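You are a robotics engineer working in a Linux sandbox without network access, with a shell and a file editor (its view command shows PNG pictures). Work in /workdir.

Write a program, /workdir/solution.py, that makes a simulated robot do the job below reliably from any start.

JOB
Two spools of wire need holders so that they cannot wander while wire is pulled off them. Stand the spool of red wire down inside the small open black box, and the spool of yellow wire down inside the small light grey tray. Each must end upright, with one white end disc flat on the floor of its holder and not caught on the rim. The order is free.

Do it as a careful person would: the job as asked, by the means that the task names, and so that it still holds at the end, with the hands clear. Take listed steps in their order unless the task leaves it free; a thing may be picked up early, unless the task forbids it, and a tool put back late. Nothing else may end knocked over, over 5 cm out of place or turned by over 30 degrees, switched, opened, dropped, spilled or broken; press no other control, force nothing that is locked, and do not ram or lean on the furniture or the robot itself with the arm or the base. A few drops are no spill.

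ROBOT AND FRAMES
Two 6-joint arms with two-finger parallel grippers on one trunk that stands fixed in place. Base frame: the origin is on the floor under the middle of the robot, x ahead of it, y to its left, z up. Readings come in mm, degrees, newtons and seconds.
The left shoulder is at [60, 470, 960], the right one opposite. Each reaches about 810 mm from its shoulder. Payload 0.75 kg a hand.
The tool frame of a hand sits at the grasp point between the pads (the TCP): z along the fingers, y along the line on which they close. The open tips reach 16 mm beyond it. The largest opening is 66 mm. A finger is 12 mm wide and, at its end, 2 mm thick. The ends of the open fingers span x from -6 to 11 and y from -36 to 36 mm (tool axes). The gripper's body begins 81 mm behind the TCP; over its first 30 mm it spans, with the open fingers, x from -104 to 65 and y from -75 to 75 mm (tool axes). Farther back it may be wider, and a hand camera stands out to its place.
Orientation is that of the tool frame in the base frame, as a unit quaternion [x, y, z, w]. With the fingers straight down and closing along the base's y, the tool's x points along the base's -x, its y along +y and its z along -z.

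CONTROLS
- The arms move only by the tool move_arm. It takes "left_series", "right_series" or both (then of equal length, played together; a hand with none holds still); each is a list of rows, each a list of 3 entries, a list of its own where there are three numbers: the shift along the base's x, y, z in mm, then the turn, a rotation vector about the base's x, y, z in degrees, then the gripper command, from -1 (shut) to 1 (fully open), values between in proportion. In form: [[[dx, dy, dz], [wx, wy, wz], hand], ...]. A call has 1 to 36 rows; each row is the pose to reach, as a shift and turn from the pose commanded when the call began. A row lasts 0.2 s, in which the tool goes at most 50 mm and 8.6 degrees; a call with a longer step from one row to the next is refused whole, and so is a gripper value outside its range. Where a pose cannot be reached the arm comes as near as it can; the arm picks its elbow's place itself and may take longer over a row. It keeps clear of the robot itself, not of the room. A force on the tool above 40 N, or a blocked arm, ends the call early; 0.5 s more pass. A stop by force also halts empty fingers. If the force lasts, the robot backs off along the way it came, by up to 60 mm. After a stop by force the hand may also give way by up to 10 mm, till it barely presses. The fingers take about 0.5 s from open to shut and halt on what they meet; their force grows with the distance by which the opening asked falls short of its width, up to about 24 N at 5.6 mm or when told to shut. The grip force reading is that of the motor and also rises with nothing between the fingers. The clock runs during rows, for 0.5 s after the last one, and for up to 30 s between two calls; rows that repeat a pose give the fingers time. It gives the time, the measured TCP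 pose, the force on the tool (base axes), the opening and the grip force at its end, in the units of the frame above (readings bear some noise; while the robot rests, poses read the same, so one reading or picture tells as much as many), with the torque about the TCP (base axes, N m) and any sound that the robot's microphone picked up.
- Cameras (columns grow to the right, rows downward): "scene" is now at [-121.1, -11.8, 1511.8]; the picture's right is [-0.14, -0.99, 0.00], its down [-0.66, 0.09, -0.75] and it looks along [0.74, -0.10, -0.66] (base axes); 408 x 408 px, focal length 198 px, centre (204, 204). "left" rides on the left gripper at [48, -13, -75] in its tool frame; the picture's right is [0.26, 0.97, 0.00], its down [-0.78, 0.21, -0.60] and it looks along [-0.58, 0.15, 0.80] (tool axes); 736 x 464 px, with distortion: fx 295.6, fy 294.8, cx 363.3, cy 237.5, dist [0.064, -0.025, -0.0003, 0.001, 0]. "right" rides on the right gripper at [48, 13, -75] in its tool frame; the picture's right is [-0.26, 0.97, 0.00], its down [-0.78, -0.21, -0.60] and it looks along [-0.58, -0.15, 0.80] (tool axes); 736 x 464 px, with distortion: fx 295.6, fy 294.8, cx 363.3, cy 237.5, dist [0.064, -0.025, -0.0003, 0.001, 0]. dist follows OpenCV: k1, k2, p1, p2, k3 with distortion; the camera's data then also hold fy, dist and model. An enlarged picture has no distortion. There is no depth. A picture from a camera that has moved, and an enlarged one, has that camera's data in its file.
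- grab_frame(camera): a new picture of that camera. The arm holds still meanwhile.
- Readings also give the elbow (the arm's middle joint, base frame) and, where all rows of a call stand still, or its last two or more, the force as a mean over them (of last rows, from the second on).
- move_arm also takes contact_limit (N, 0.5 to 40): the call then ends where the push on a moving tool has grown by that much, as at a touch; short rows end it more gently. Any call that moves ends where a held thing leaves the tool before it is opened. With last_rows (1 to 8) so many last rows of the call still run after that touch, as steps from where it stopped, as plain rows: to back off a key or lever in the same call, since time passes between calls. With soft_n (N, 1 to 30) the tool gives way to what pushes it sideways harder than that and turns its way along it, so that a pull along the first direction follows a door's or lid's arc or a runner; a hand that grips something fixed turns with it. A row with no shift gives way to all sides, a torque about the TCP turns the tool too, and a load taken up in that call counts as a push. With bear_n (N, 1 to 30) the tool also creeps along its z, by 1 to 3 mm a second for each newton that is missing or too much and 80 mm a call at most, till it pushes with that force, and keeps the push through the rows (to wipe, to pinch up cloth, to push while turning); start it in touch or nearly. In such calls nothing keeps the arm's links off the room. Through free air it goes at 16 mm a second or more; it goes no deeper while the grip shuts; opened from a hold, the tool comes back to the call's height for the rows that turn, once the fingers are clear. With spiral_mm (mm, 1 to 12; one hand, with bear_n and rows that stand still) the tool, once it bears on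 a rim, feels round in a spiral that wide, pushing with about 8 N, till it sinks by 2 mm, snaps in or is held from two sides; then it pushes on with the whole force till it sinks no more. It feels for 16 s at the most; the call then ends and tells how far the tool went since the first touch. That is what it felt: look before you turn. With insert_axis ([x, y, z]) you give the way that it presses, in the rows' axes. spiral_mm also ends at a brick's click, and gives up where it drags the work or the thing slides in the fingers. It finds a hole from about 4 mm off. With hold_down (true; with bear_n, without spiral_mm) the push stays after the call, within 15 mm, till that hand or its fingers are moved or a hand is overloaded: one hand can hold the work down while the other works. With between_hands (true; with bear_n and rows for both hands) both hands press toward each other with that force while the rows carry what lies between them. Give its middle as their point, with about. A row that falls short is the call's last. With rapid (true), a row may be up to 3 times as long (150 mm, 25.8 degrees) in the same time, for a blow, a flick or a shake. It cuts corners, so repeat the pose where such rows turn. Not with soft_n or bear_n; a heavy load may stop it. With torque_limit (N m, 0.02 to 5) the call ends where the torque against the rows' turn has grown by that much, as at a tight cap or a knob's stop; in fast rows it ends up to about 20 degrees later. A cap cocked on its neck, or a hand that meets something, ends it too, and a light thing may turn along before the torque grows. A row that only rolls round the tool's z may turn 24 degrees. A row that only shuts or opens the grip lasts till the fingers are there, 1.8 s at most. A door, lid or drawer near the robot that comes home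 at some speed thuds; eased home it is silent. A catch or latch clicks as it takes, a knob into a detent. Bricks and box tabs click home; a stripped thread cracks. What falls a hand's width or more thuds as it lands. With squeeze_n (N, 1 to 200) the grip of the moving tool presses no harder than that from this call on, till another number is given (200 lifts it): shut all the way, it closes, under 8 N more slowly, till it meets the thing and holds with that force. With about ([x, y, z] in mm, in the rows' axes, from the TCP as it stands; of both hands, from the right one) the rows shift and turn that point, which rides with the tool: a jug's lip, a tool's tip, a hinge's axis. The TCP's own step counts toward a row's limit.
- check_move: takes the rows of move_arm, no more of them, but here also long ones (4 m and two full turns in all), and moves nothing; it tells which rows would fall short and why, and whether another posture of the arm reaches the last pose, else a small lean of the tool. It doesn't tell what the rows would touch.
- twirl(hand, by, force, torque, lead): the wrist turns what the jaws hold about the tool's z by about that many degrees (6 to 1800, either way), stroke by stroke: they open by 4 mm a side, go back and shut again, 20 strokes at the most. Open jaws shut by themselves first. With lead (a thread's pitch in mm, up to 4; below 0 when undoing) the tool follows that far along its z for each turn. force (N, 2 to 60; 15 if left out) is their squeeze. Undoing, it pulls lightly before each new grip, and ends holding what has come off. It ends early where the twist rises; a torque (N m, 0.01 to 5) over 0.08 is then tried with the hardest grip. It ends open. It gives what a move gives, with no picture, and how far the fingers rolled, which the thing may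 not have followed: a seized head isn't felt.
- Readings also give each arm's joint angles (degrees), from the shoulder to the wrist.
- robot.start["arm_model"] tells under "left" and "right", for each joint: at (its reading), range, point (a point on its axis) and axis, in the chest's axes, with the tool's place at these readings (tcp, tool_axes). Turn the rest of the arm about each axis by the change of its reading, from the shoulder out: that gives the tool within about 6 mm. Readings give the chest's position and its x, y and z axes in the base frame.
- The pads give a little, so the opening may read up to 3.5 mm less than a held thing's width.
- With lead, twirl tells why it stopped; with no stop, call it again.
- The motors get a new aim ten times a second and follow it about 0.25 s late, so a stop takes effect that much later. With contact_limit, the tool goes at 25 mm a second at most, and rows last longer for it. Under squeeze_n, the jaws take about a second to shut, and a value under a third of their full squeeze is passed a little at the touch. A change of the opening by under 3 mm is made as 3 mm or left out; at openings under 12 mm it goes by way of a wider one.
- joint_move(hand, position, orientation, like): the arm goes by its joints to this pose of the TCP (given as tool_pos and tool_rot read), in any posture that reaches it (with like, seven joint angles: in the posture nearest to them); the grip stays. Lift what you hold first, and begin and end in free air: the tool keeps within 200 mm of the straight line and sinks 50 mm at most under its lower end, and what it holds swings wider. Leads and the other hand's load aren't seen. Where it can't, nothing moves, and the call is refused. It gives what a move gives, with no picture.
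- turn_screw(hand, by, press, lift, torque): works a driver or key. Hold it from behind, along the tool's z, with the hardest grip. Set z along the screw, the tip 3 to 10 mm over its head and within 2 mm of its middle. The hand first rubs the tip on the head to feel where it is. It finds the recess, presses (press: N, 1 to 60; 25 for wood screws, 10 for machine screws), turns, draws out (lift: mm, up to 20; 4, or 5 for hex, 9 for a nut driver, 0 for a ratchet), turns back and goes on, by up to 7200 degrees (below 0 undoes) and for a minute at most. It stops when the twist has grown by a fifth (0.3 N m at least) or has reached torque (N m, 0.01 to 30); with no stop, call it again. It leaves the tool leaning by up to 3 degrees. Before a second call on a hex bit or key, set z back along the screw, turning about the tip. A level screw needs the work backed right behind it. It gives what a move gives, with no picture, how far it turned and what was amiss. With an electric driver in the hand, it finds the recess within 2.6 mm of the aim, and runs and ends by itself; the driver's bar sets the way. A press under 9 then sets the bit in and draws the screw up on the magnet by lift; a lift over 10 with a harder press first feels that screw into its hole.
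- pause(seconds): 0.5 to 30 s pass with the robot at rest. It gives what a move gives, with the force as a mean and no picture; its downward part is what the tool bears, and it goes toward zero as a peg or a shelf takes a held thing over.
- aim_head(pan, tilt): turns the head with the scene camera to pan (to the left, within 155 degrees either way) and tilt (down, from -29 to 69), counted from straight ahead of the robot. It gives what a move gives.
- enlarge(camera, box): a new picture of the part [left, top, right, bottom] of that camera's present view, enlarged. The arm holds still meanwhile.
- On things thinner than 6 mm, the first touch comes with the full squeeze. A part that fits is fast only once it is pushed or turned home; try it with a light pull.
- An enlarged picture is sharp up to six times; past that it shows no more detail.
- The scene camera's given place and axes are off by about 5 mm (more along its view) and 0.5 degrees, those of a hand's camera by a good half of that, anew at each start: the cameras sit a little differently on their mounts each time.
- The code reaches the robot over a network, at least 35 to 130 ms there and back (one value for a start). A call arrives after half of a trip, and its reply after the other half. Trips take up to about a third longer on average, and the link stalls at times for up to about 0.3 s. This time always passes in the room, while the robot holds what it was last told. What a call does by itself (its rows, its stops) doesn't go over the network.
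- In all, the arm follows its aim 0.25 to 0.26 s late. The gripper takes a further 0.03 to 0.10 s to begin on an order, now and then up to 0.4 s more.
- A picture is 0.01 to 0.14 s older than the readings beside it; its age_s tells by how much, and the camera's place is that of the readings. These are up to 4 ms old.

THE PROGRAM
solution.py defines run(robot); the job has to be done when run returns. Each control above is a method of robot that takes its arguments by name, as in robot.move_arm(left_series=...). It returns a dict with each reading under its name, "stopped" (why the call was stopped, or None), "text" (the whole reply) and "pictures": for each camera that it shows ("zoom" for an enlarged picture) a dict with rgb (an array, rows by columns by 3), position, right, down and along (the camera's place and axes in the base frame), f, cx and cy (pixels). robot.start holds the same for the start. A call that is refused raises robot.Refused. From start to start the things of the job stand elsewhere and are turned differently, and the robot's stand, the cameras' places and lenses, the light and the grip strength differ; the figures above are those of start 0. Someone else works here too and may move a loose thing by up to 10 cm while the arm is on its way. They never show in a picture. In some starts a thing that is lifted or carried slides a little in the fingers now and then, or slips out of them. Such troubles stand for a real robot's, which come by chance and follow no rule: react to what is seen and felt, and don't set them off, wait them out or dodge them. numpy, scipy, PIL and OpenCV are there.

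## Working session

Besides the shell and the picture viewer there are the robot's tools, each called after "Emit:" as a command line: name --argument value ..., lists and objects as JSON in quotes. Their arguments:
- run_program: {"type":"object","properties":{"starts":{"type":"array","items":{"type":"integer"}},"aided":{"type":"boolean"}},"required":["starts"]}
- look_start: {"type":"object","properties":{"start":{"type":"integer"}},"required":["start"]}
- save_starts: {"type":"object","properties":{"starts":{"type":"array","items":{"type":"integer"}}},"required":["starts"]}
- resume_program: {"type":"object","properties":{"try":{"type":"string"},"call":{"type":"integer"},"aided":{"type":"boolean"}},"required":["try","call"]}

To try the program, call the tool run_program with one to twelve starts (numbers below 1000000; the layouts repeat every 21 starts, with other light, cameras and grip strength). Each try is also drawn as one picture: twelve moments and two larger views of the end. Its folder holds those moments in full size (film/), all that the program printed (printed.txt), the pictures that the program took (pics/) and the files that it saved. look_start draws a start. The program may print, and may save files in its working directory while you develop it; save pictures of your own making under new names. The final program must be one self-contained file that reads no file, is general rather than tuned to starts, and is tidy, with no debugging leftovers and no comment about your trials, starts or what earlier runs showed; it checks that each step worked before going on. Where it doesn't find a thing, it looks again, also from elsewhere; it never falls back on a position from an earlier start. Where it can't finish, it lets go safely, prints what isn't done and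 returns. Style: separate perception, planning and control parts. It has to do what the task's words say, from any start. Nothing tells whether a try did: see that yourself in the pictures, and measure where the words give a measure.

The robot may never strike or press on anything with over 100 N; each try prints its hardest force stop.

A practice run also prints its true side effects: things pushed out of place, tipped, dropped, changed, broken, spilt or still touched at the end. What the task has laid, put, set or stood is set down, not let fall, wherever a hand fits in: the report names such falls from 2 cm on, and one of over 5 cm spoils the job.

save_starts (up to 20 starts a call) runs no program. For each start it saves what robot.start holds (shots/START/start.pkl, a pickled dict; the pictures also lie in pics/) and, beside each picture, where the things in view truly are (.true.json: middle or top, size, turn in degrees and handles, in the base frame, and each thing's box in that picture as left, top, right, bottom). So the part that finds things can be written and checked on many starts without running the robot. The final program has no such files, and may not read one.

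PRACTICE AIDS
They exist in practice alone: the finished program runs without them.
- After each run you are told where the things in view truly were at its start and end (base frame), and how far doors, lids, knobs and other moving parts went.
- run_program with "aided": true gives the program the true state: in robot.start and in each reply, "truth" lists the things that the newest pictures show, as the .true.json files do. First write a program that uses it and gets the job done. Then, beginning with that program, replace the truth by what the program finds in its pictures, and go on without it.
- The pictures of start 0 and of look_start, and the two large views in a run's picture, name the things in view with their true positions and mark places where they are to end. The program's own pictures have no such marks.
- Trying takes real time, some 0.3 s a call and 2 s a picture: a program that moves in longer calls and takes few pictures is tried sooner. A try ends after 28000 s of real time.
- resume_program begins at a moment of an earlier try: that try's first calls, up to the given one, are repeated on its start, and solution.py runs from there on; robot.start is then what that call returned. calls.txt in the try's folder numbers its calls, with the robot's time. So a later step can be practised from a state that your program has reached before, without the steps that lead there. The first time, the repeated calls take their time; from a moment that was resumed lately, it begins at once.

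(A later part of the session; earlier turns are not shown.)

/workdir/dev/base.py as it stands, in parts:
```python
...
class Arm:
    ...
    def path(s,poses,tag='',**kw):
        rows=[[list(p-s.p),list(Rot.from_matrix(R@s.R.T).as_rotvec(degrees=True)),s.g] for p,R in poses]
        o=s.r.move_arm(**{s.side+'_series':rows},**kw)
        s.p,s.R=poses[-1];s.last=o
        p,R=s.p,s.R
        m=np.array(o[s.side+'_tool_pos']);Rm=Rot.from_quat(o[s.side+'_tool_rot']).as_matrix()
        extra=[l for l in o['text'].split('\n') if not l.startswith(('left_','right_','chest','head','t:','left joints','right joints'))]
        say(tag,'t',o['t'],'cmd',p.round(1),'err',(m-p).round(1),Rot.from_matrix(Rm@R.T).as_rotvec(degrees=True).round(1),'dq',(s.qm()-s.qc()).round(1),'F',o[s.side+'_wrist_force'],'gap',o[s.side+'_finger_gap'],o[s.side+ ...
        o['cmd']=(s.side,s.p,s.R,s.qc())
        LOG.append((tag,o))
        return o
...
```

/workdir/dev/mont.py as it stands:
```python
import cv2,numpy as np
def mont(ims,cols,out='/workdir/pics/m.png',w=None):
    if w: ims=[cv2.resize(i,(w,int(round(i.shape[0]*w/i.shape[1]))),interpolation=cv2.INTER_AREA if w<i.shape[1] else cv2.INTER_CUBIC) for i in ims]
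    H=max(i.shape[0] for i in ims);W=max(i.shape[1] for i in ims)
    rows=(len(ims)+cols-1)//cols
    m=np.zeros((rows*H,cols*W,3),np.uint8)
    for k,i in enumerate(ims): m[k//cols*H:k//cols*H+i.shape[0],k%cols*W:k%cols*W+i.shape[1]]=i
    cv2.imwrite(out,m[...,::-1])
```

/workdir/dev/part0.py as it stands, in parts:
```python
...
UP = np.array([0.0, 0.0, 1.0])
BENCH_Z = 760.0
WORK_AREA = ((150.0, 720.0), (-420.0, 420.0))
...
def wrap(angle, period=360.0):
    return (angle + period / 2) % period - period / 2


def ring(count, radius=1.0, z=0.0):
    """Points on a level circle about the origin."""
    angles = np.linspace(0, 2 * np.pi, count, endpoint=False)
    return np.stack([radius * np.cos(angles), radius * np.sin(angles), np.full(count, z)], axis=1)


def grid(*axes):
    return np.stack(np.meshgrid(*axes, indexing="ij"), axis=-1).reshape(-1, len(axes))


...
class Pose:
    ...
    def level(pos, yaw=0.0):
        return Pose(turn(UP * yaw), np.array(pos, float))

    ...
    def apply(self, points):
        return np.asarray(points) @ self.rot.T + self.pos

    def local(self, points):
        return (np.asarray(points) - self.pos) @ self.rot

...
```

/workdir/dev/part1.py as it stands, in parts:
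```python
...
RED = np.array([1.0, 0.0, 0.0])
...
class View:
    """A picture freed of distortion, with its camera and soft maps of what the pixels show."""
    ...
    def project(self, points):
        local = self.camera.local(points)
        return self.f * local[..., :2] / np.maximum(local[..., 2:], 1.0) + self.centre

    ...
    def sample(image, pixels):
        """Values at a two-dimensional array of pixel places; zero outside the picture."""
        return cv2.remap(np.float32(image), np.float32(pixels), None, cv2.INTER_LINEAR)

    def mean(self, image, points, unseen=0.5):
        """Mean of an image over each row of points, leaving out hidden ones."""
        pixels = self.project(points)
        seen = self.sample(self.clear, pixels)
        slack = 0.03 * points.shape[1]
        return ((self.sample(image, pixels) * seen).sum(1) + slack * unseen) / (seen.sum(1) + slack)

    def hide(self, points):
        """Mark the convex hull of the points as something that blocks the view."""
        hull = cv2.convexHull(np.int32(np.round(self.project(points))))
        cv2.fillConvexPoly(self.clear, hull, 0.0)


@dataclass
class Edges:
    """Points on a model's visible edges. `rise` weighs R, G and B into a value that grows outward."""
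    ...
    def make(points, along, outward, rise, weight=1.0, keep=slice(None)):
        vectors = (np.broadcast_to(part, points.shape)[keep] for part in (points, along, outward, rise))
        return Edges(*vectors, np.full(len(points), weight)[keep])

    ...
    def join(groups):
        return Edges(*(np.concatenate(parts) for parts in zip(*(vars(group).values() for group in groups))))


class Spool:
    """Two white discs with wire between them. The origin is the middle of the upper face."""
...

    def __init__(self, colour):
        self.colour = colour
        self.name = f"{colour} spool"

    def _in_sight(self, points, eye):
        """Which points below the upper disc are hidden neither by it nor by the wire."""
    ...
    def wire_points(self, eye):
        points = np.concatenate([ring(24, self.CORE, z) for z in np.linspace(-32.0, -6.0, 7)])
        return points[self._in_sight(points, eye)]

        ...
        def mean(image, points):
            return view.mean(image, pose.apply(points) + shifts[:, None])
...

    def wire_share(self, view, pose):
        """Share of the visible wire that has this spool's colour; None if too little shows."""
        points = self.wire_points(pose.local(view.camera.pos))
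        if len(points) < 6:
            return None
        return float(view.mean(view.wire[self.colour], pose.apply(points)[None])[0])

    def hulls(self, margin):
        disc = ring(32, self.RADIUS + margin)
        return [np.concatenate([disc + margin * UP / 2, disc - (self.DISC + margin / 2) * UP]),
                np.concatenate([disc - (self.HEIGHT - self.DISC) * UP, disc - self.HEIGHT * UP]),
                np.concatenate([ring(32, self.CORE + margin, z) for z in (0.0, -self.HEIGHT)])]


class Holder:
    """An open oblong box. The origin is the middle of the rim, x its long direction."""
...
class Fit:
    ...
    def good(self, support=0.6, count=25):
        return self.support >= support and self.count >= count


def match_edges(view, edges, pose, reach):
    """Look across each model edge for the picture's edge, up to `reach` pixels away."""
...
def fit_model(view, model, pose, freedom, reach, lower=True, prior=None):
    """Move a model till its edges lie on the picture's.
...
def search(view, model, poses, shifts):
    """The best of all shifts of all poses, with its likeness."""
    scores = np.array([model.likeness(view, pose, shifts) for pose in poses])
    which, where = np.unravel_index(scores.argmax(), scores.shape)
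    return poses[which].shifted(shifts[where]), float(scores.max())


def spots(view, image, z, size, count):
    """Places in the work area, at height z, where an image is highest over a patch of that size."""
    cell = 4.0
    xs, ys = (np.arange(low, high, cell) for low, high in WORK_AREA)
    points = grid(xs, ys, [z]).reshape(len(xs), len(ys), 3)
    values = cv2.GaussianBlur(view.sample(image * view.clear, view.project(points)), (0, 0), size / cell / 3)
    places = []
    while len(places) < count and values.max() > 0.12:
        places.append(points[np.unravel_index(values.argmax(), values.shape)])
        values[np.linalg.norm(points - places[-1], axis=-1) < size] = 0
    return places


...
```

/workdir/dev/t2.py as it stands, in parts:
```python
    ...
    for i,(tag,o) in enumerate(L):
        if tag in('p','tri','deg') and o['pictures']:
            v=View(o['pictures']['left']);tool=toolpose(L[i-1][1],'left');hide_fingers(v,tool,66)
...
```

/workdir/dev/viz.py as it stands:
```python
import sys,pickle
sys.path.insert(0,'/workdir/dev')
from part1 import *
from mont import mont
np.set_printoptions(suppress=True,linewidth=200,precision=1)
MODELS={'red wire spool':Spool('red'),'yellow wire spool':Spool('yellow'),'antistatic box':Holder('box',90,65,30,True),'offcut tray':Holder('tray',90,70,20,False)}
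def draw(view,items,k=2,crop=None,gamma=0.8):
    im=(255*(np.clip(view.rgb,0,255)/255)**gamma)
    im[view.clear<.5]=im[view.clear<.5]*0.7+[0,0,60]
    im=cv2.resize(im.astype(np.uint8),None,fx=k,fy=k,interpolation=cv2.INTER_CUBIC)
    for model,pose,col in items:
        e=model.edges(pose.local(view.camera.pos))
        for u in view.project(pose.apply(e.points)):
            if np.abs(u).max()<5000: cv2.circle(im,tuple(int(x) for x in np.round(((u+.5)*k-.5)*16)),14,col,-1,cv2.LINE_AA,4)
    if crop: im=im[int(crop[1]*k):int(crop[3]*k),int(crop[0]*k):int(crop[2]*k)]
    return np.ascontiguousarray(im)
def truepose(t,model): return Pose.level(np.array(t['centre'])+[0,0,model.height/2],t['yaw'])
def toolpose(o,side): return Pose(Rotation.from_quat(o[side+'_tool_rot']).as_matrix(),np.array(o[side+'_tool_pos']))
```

View /workdir/pics/m.png

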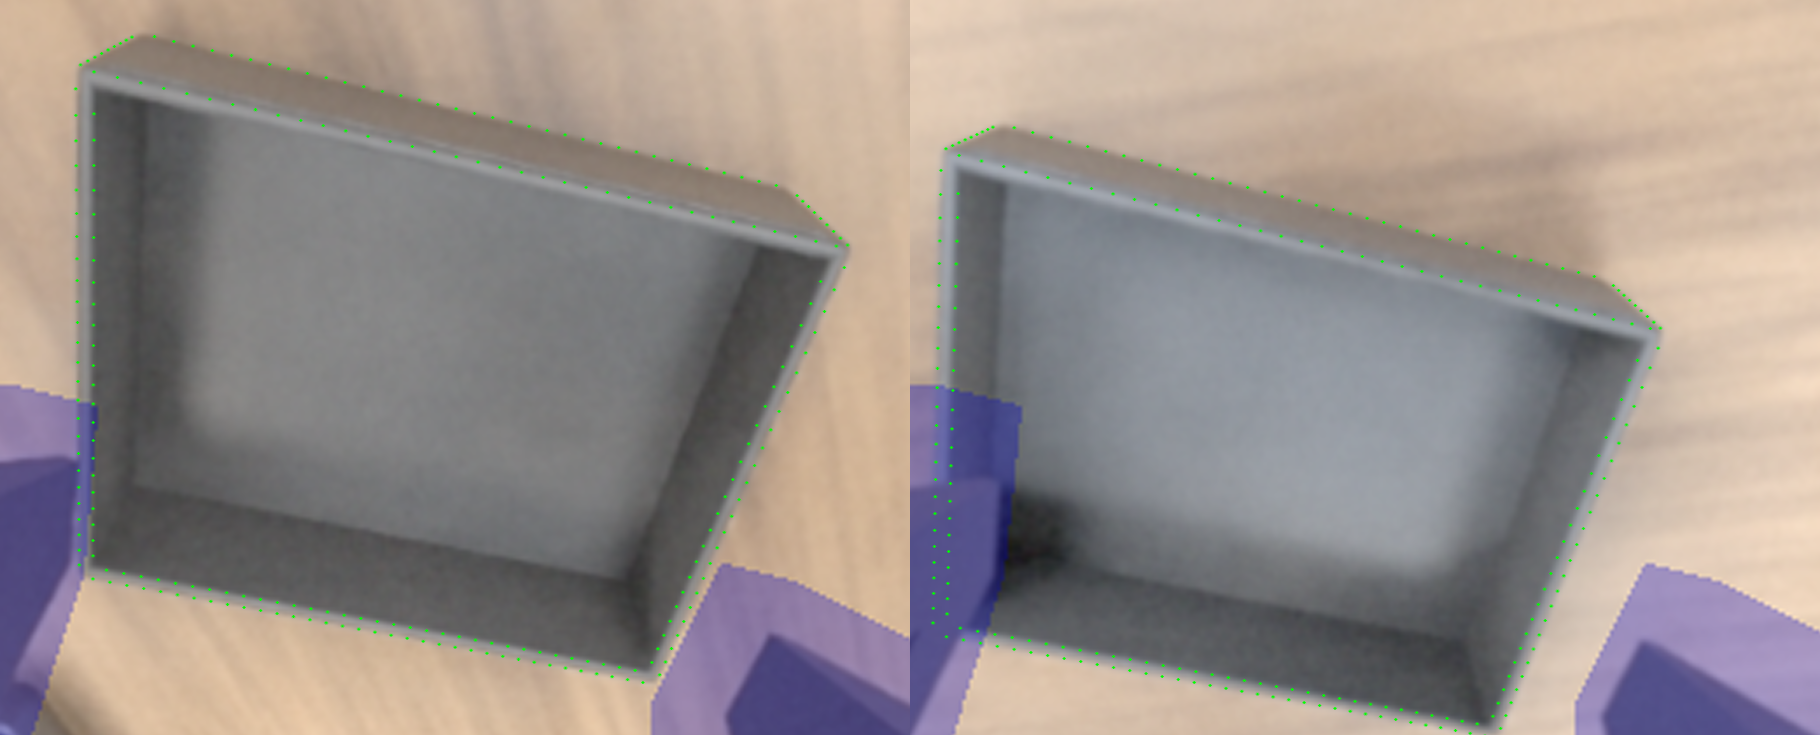

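```bash
cd /workdir/dev; cat > t3.py <<'E'
from viz import *
from scipy.optimize import least_squares
import glob
class F:
    def __init__(s,gap,p):s.g=gap/2;s.p=p
    def edges(s,eye,lower=True):
        xa,xb,yi,kb,kyb,yo,ko=s.p
        G=[]
        for side in(-1,1):
            m=np.array([1,side,1.])
            def line(a,b,n,out):
                a=np.array(a)*m;b=np.array(b)*m
                return Edges.make(a+np.linspace(0,1,n)[:,None]*(b-a),(b-a)/np.linalg.norm(b-a),np.array(out)*m,RED)
            G+=[line([xa-1.5,s.g+yi,16],[xb+1.5,s.g+yi,16],10,[0,-1,0]),
                line([xb-3*kb,s.g+yi+3*kyb,13],[xb-25*kb,s.g+yi+25*kyb,-9],14,[0,-1,0]),
                line([xa+.3,s.g+yo+3*ko,13],[xa+2.5,s.g+yo+25*ko,-9],14,[0,1,1])]
        return Edges.join(G)
data=[]
for f in sorted(glob.glob('/workdir/shots/*/start.pkl')):
    d=pickle.load(open(f,'rb'))
    for side in('left','right'): data.append((View(d['pictures'][side]),toolpose(d,side),d[side+'_finger_gap']))
p=np.array([10,-1,0,.42,0,2,.39])
for it in range(4):
    M=[];D=[];ims=[]
    for v,tool,gap in data:
        m=F(gap,p);f=fit_model(v,m,tool,[2.5,2.5,2.5,.1,.1,.1],5)
        e=m.edges(None);found,n,st,vis=match_edges(v,e,f.pose,3)
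        M.append((found,n,st));D.append(tool.local(f.pose.pos))
        if it==3: print('%.2f'%f.support,D[-1],f.spread[:3]);ims.append(draw(v,[(m,f.pose,(0,255,0))],crop=(170,120,560,300),k=1.6))
    def res(x):
        r=[]
        for i,((v,tool,gap),(found,n,st)) in enumerate(zip(data,M)):
            d=x[7+3*i:10+3*i]
            r+=[st*((v.project(tool.apply(F(gap,x[:7]).edges(None).points+d))-found)*n).sum(1),d/2]
        return np.concatenate(r)
    o=least_squares(res,np.r_[p,np.ravel(D)],loss='soft_l1',f_scale=1);p=o.x[:7]
    print(np.round(p,3).tolist(),np.mean(D,0),np.std(D,0))
mont(ims[:9],3)
E
python3 t3.py
```

```text
[10.481, -1.055, -0.159, 0.362, 0.085, -1.013, 0.603] [0.7 0.1 0.1] [2.5 1.7 2.6]
[9.989, -1.102, -0.12, 0.358, 0.098, -1.86, 0.74] [ 0.1  0.1 -0.5] [2.5 1.7 2.5]
[10.01, -1.105, -0.114, 0.357, 0.097, -2.207, 0.765] [-0.1  0.1 -0.2] [2.5 1.7 2.5]
1.00 [ 1.8 -0.7 -4.5] [0.1 0.1 0.2]
1.00 [0.7 4.2 2.1] [0.1 0.1 0.2]
1.00 [ 3.5 -0.2 -2.9] [0.1 0.1 0.2]
1.00 [-0.3 -0.2 -1.5] [0.1 0.1 0.2]
1.00 [-0.2 -1.3  0. ] [0.1 0.1 0.2]
0.99 [-2.1  2.9  2.3] [0.1 0.1 0.2]
0.82 [-3.9  1.   2.7] [0.1 0.1 0.2]
0.99 [-2.2 -1.2  0.1] [0.1 0.1 0.2]
1.00 [ 1.4  1.5 -3.6] [0.1 0.1 0.2]
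0.95 [-3.8 -0.1  0.5] [0.1 0.1 0.2]
0.93 [ 0.7  0.1 -0.7] [0.1 0.1 0.2]
0.95 [-1.4 -3.5 -0.6] [0.1 0.1 0.2]
0.99 [-4.3  0.6  3. ] [0.1 0.1 0.2]
0.97 [-4.2 -1.3 -0.2] [0.1 0.1 0.2]
0.97 [ 1.7 -0.1  1.2] [0.1 0.1 0.2]
1.00 [-0.4  0.6  2.5] [0.1 0.1 0.2]
0.97 [ 1.9 -0.5  1.4] [0.1 0.1 0.2]
1.00 [-0.5  0.   4.6] [0.1 0.1 0.2]
0.88 [ 2.7  1.8 -5.2] [0.1 0.1 0.2]
0.95 [ 4.4 -0.4 -2.2] [0.1 0.1 0.2]
1.00 [-0.8 -2.5 -0.2] [0.1 0.1 0.2]
0.96 [ 3.6  1.8 -3.2] [0.1 0.1 0.2]
[10.032, -1.106, -0.114, 0.357, 0.097, -2.33, 0.768] [-0.1  0.1 -0.2] [2.5 1.7 2.5]
```

View /workdir/pics/m.png

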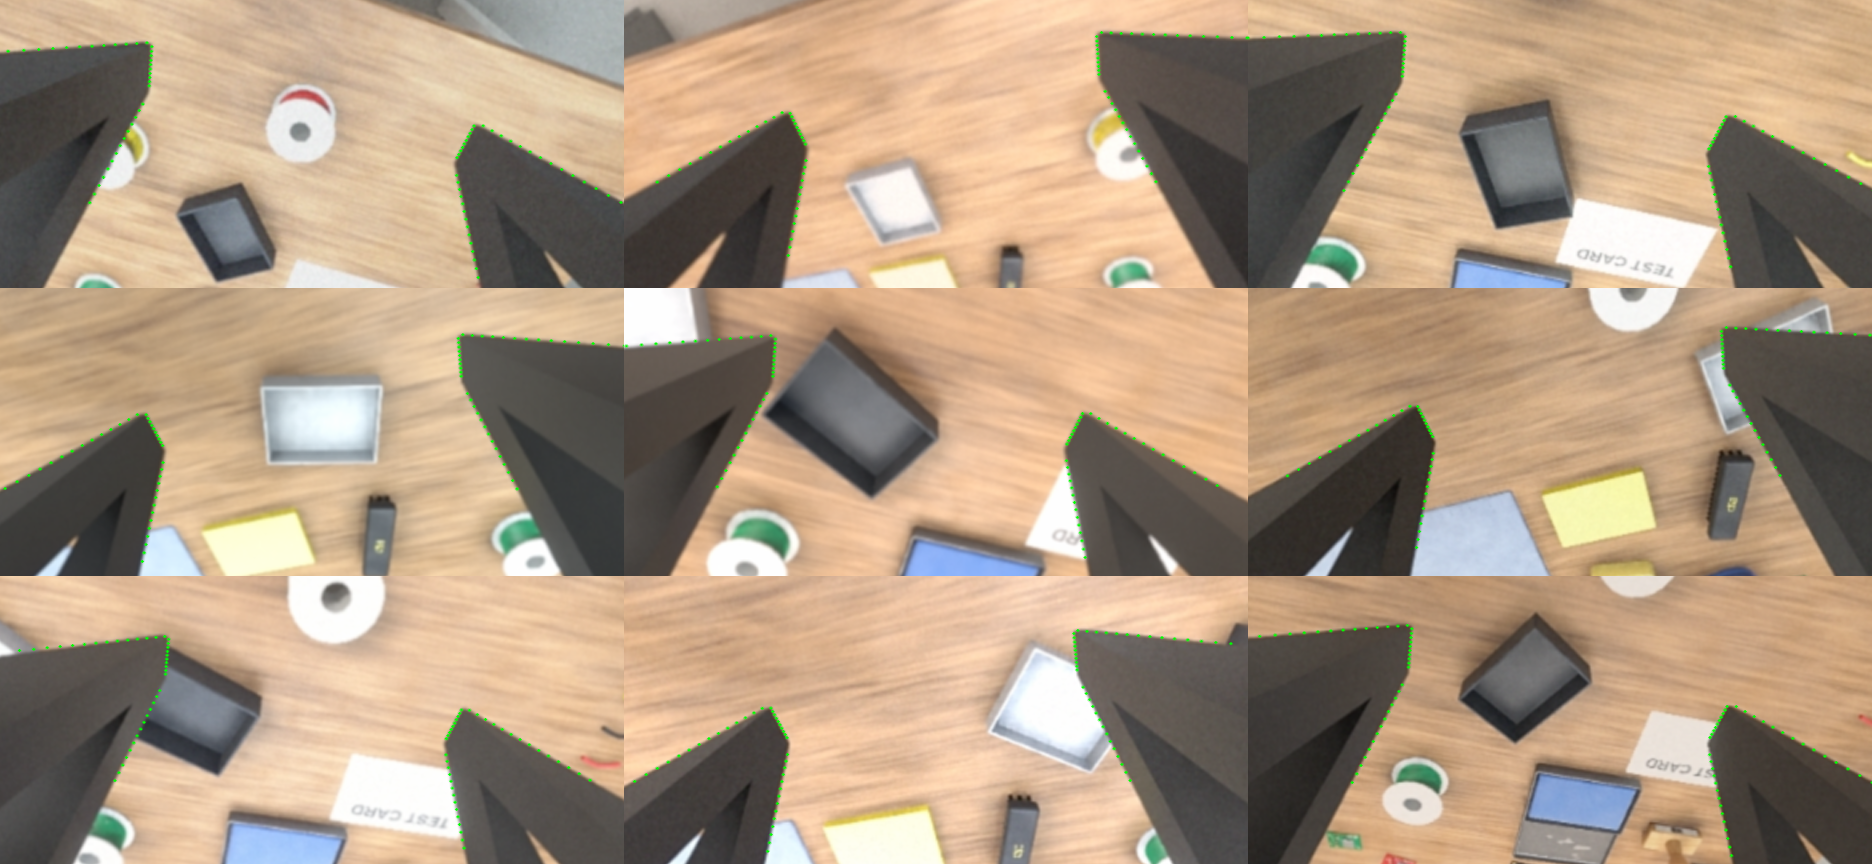

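```bash
cd /workdir/dev; python3 - <<'E'
s=open('part1.py').read()
a=s.index('def spots(');
s=s[:a]+'''def spots(view, image, z, count):
    """Places in the work area, at height z, where a hand-sized patch stands out in an image."""
    xs, ys = (np.arange(low, high, 4.0) for low, high in WORK_AREA)
    points = grid(xs, ys, [z]).reshape(len(xs), len(ys), 3)
    values = view.sample(image * view.clear, view.project(points))
    values = cv2.GaussianBlur(values, (0, 0), 4) - cv2.GaussianBlur(values, (0, 0), 12)
    places = []
    while len(places) < count and values.max() > 0.05:
        places.append(points[np.unravel_index(values.argmax(), values.shape)])
        values[np.linalg.norm(points - places[-1], axis=-1) < 45] = 0
    return places


def square(half, step, heights=(0.0,)):
    """Shifts that cover a square."""
    steps = np.arange(-half, half + step / 2, step)
    return grid(steps, steps, heights)


def hide_spool(view, pose, margin=1.5):
    for hull in Spool.hulls(margin):
        view.hide(pose.apply(hull))


def find_spools(view, freedom):
    """All spools that stand on the bench or in a holder."""
    found = []
    for spot in spots(view, view.pale * np.minimum(view.blue, 1.0), BENCH_Z + Spool.HEIGHT, 14):
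        pose, likeness = search(view, SPOOL, [Pose.level(spot)], square(21, 3))
        if likeness > 0.55:
            fit = fit_model(view, SPOOL, pose, freedom, 4, lower=False)
            if fit.good(0.7) and all(np.linalg.norm(fit.pose.pos - other.pos) > 40 for other in found):
                found.append(fit.pose)
    return found


def find_holder(view, holder, spools, freedom):
    """The holder's pose, or None. The spools must have been hidden in the view."""
    seeds = spots(view, view.dark if holder.black else view.pale, BENCH_Z + holder.height / 2, 8)
    candidates = []
    for x, y, _ in seeds + [spool.pos for spool in spools]:
        poses = [Pose.level([x, y, BENCH_Z + holder.height], yaw) for yaw in range(0, 180, 12)]
        candidates.append(search(view, holder, poses, square(20, 4)))
    best, best_merit = None, 0.0
    for pose, _ in sorted(candidates, key=lambda candidate: -candidate[1])[:3]:
        fit = fit_model(view, holder, pose, freedom, 5)
        likeness = holder.likeness(view, fit.pose, np.zeros((1, 3)))[0]
        if fit.good(0.65) and likeness > 0.45 and likeness * fit.support > best_merit:
            best, best_merit = fit.pose, likeness * fit.support
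    return best
'''
s=s.replace('''@dataclass
class Fit:''','''class Fingers:
    """The two wedge-shaped fingers as their own camera sees them, in the tool frame."""
    TIP_Z = 16.0
    OUTLINE = (((8.5, -0.1, 16.0), (0.4, -0.1, 16.0), 10, (0.0, -1.0, 0.0)),
               ((-2.2, 0.2, 13.0), (-10.0, 2.3, -9.0), 14, (0.0, -1.0, 0.0)),
               ((10.3, 0.0, 13.0), (12.5, 16.9, -9.0), 14, (0.0, 1.0, 1.0)))

    def __init__(self, gap):
        self.pad = np.array([0.0, gap / 2, 0.0])

    def edges(self, eye, lower=True):
        groups = []
        for mirror in ([1, 1, 1], [1, -1, 1]):
            for start, end, count, outward in self.OUTLINE:
                points = (np.linspace(start, end, count) + self.pad) * mirror
                along = (points[1] - points[0]) / np.linalg.norm(points[1] - points[0])
                groups.append(Edges.make(points, along, np.multiply(outward, mirror), RED))
        return Edges.join(groups)

    def hulls(self):
        tip = grid([-2.5, 11.5], [-1.2, 3.5], [self.TIP_Z + 1]) + self.pad
        root = grid([-23.0, 21.0], [2.5, 27.0], [-35.0]) + self.pad
        knuckle = grid([-34.0, 29.0], [3.0, 27.0], [-60.0]) + self.pad
        return [np.concatenate(pair) * mirror for pair in ((tip, root), (root, knuckle))
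                for mirror in ([1, 1, 1], [1, -1, 1])]


SPOOL = Spool()
JOBS = {"red": Holder("black box", 90.0, 65.0, 30.0, black=True),
        "yellow": Holder("grey tray", 90.0, 70.0, 20.0, black=False)}


@dataclass
class Fit:''')
s=s.replace('''    def __init__(self, colour):
        self.colour = colour
        self.name = f"{colour} spool"

''','')
s=s.replace('''    def wire_share(self, view, pose):
        """Share of the visible wire that has this spool's colour; None if too little shows."""
        points = self.wire_points(pose.local(view.camera.pos))
        if len(points) < 6:
            return None
        return float(view.mean(view.wire[self.colour], pose.apply(points)[None])[0])

    def hulls(self, margin):
        disc = ring(32, self.RADIUS + margin)
        return [np.concatenate([disc + margin * UP / 2, disc - (self.DISC + margin / 2) * UP]),
                np.concatenate([disc - (self.HEIGHT - self.DISC) * UP, disc - self.HEIGHT * UP]),
                np.concatenate([ring(32, self.CORE + margin, z) for z in (0.0, -self.HEIGHT)])]
''','''    def wire_shares(self, view, pose):
        """For each wire colour, the share of the wire in sight that has it."""
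        points = pose.apply(self.wire_points(pose.local(view.camera.pos)))
        return {colour: float(view.mean(image, points[None], 0.0)[0]) if len(points) >= 6 else 0.0
                for colour, image in view.wire.items()}

    @classmethod
    def hulls(cls, margin):
        disc = ring(32, cls.RADIUS + margin)
        return [np.concatenate([disc + margin * UP / 2, disc - (cls.DISC + margin / 2) * UP]),
                np.concatenate([disc - (cls.HEIGHT - cls.DISC) * UP, disc - cls.HEIGHT * UP]),
                np.concatenate([ring(32, cls.CORE + margin, z) for z in (0.0, -cls.HEIGHT)])]
''')
open('part1.py','w').write(s)
v=open('viz.py').read()
v=v.replace("MODELS={'red wire spool':Spool('red'),'yellow wire spool':Spool('yellow'),'antistatic box':Holder('box',90,65,30,True),'offcut tray':Holder('tray',90,70,20,False)}","MODELS={'red wire spool':SPOOL,'yellow wire spool':SPOOL,'antistatic box':JOBS['red'],'offcut tray':JOBS['yellow']}")
v+='''
def hide_fingers(view,tool,gap):
    for h in Fingers(gap).hulls(): view.hide(tool.apply(h))
'''
open('viz.py','w').write(v)
E
cat > t4.py <<'E'
from viz import *
import time
ims=[]
FR=[20,20,.01,.01,.01,20]
for s in (0,1,5,6,7,8):
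    L=pickle.load(open(f'/workdir/runs/005_start{s}/log.pkl','rb'))
    o=[o for t,o in L if t=='survey'][0];T={t['name']:t for t in o['truth'] if 'centre' in t}
    t0=time.time();v=View(o['pictures']['zoom']);items=[]
    sp=find_spools(v,FR)
    for p in sp:
        n=min((k for k in T if 'spool' in k),key=lambda k:np.linalg.norm(np.array(T[k]['centre'])-p.pos))
        print(s,n,p.pos[:2]-T[n]['centre'][:2],{k:round(x,2) for k,x in SPOOL.wire_shares(v,p).items()},SPOOL.likeness(v,p,np.zeros((1,3))).round(2).tolist());items.append((SPOOL,p,(0,255,0)))
    for p in sp: hide_spool(v,p)
    for n in('antistatic box','offcut tray'):
        p=find_holder(v,MODELS[n],sp,FR)
        if p is None: print(s,n,'NONE');continue
        print(s,n,p.pos[:2]-T[n]['centre'][:2],round(wrap(p.yaw-T[n]['yaw'],180),1),MODELS[n].likeness(v,p,np.zeros((1,3))).round(2).tolist());items.append((MODELS[n],p,(0,255,0)))
    print('t',time.time()-t0)
E
python3 t4.py
```

```text
0 yellow wire spool [13.   4.3] {'red': 0.0, 'yellow': 0.72} [0.9300000071525574]
0 red wire spool [12.9  5.4] {'red': 0.67, 'yellow': 0.0} [0.9200000166893005]
0 yellow wire spool [221.2   0.9] {'red': 0.0, 'yellow': 0.0} [0.8700000047683716]Traceback (most recent call last):
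  File "/workdir/dev/t4.py", line 17, in <module>
    print(s,n,p.pos[:2]-T[n]['centre'][:2],round(wrap(p.yaw-T[n]['yaw'],180),1),MODELS[n].likeness(v,p,np.zeros((1,3))).round(2).tolist());items.append((MODELS[n],p,(0,255,0)))
                        ~^^^
KeyError: 'antistatic box'
```

```bash
cd /workdir/dev; sed -i "s/T={t\['name'\]:t for t in o\['truth'\] if 'centre' in t}/T={t['name']:t for _,oo in L[:8] for t in oo['truth'] if 'centre' in t}/; s/.round(2).tolist()/[0].round(2)/g" t4.py; python3 t4.py
```

```text
0 yellow wire spool [13.   4.3] {'red': 0.0, 'yellow': 0.72} 0.93
0 red wire spool [12.9  5.4] {'red': 0.67, 'yellow': 0.0} 0.92
0 yellow wire spool [221.2   0.9] {'red': 0.0, 'yellow': 0.0} 0.87
0 antistatic box [13.7  5. ] -0.8 0.89
0 offcut tray [11.4  3.2] -0.8 0.87
t 0.8183138370513916
1 red wire spool [-3.9  4.6] {'red': 0.78, 'yellow': 0.0} 0.97
1 green wire spool [-4.7  8.3] {'red': 0.0, 'yellow': 0.0} 0.97
1 yellow wire spool [-1.2  4.6] {'red': 0.0, 'yellow': 0.79} 0.97
1 antistatic box [-6.   5.8] 0.1 0.88
1 offcut tray [-2.3  6.7] 0.3 0.9
t 0.7858405113220215
5 red wire spool [-9.  -6.4] {'red': 0.67, 'yellow': 0.0} 0.93
5 green wire spool [-10.9  -6. ] {'red': 0.0, 'yellow': 0.0} 0.95
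5 yellow wire spool [-8. -7.] {'red': 0.0, 'yellow': 0.76} 0.97
5 antistatic box [-11.5  -6.6] 0.6 0.83
5 offcut tray [-9.7 -6.4] 0.5 0.85
t 0.7701461315155029
6 green wire spool [ 7.8 -0.1] {'red': 0.0, 'yellow': 0.0} 0.96
6 red wire spool [3.6 1.2] {'red': 0.74, 'yellow': 0.0} 0.97
6 yellow wire spool [2.  0.2] {'red': 0.0, 'yellow': 0.82} 0.97
6 antistatic box [4.6 1.7] 0.1 0.95
6 offcut tray [ 2.3 -1.7] -0.4 0.8
t 0.7925543785095215
7 red wire spool [ 217.2 -164.3] {'red': 0.0, 'yellow': 0.0} 0.96
7 yellow wire spool [ 0.2 -2.3] {'red': 0.0, 'yellow': 0.72} 0.97
7 red wire spool [5.4 2.5] {'red': 0.63, 'yellow': 0.0} 0.96
7 antistatic box [2.2 0.4] -0.4 0.95
7 offcut tray [ 2.  -3.6] -1.0 0.64
t 0.7500019073486328
8 red wire spool [ 2.8 -2. ] {'red': 0.75, 'yellow': 0.0} 0.92
8 green wire spool [ 6.4 -2.1] {'red': 0.0, 'yellow': 0.0} 0.95
8 yellow wire spool [ 2.8 -3.5] {'red': 0.0, 'yellow': 0.78} 0.96
8 antistatic box [ 3.4 -1.3] -0.1 0.84
8 offcut tray [ 3.7 -2.8] -0.3 0.9
t 0.8048279285430908
```

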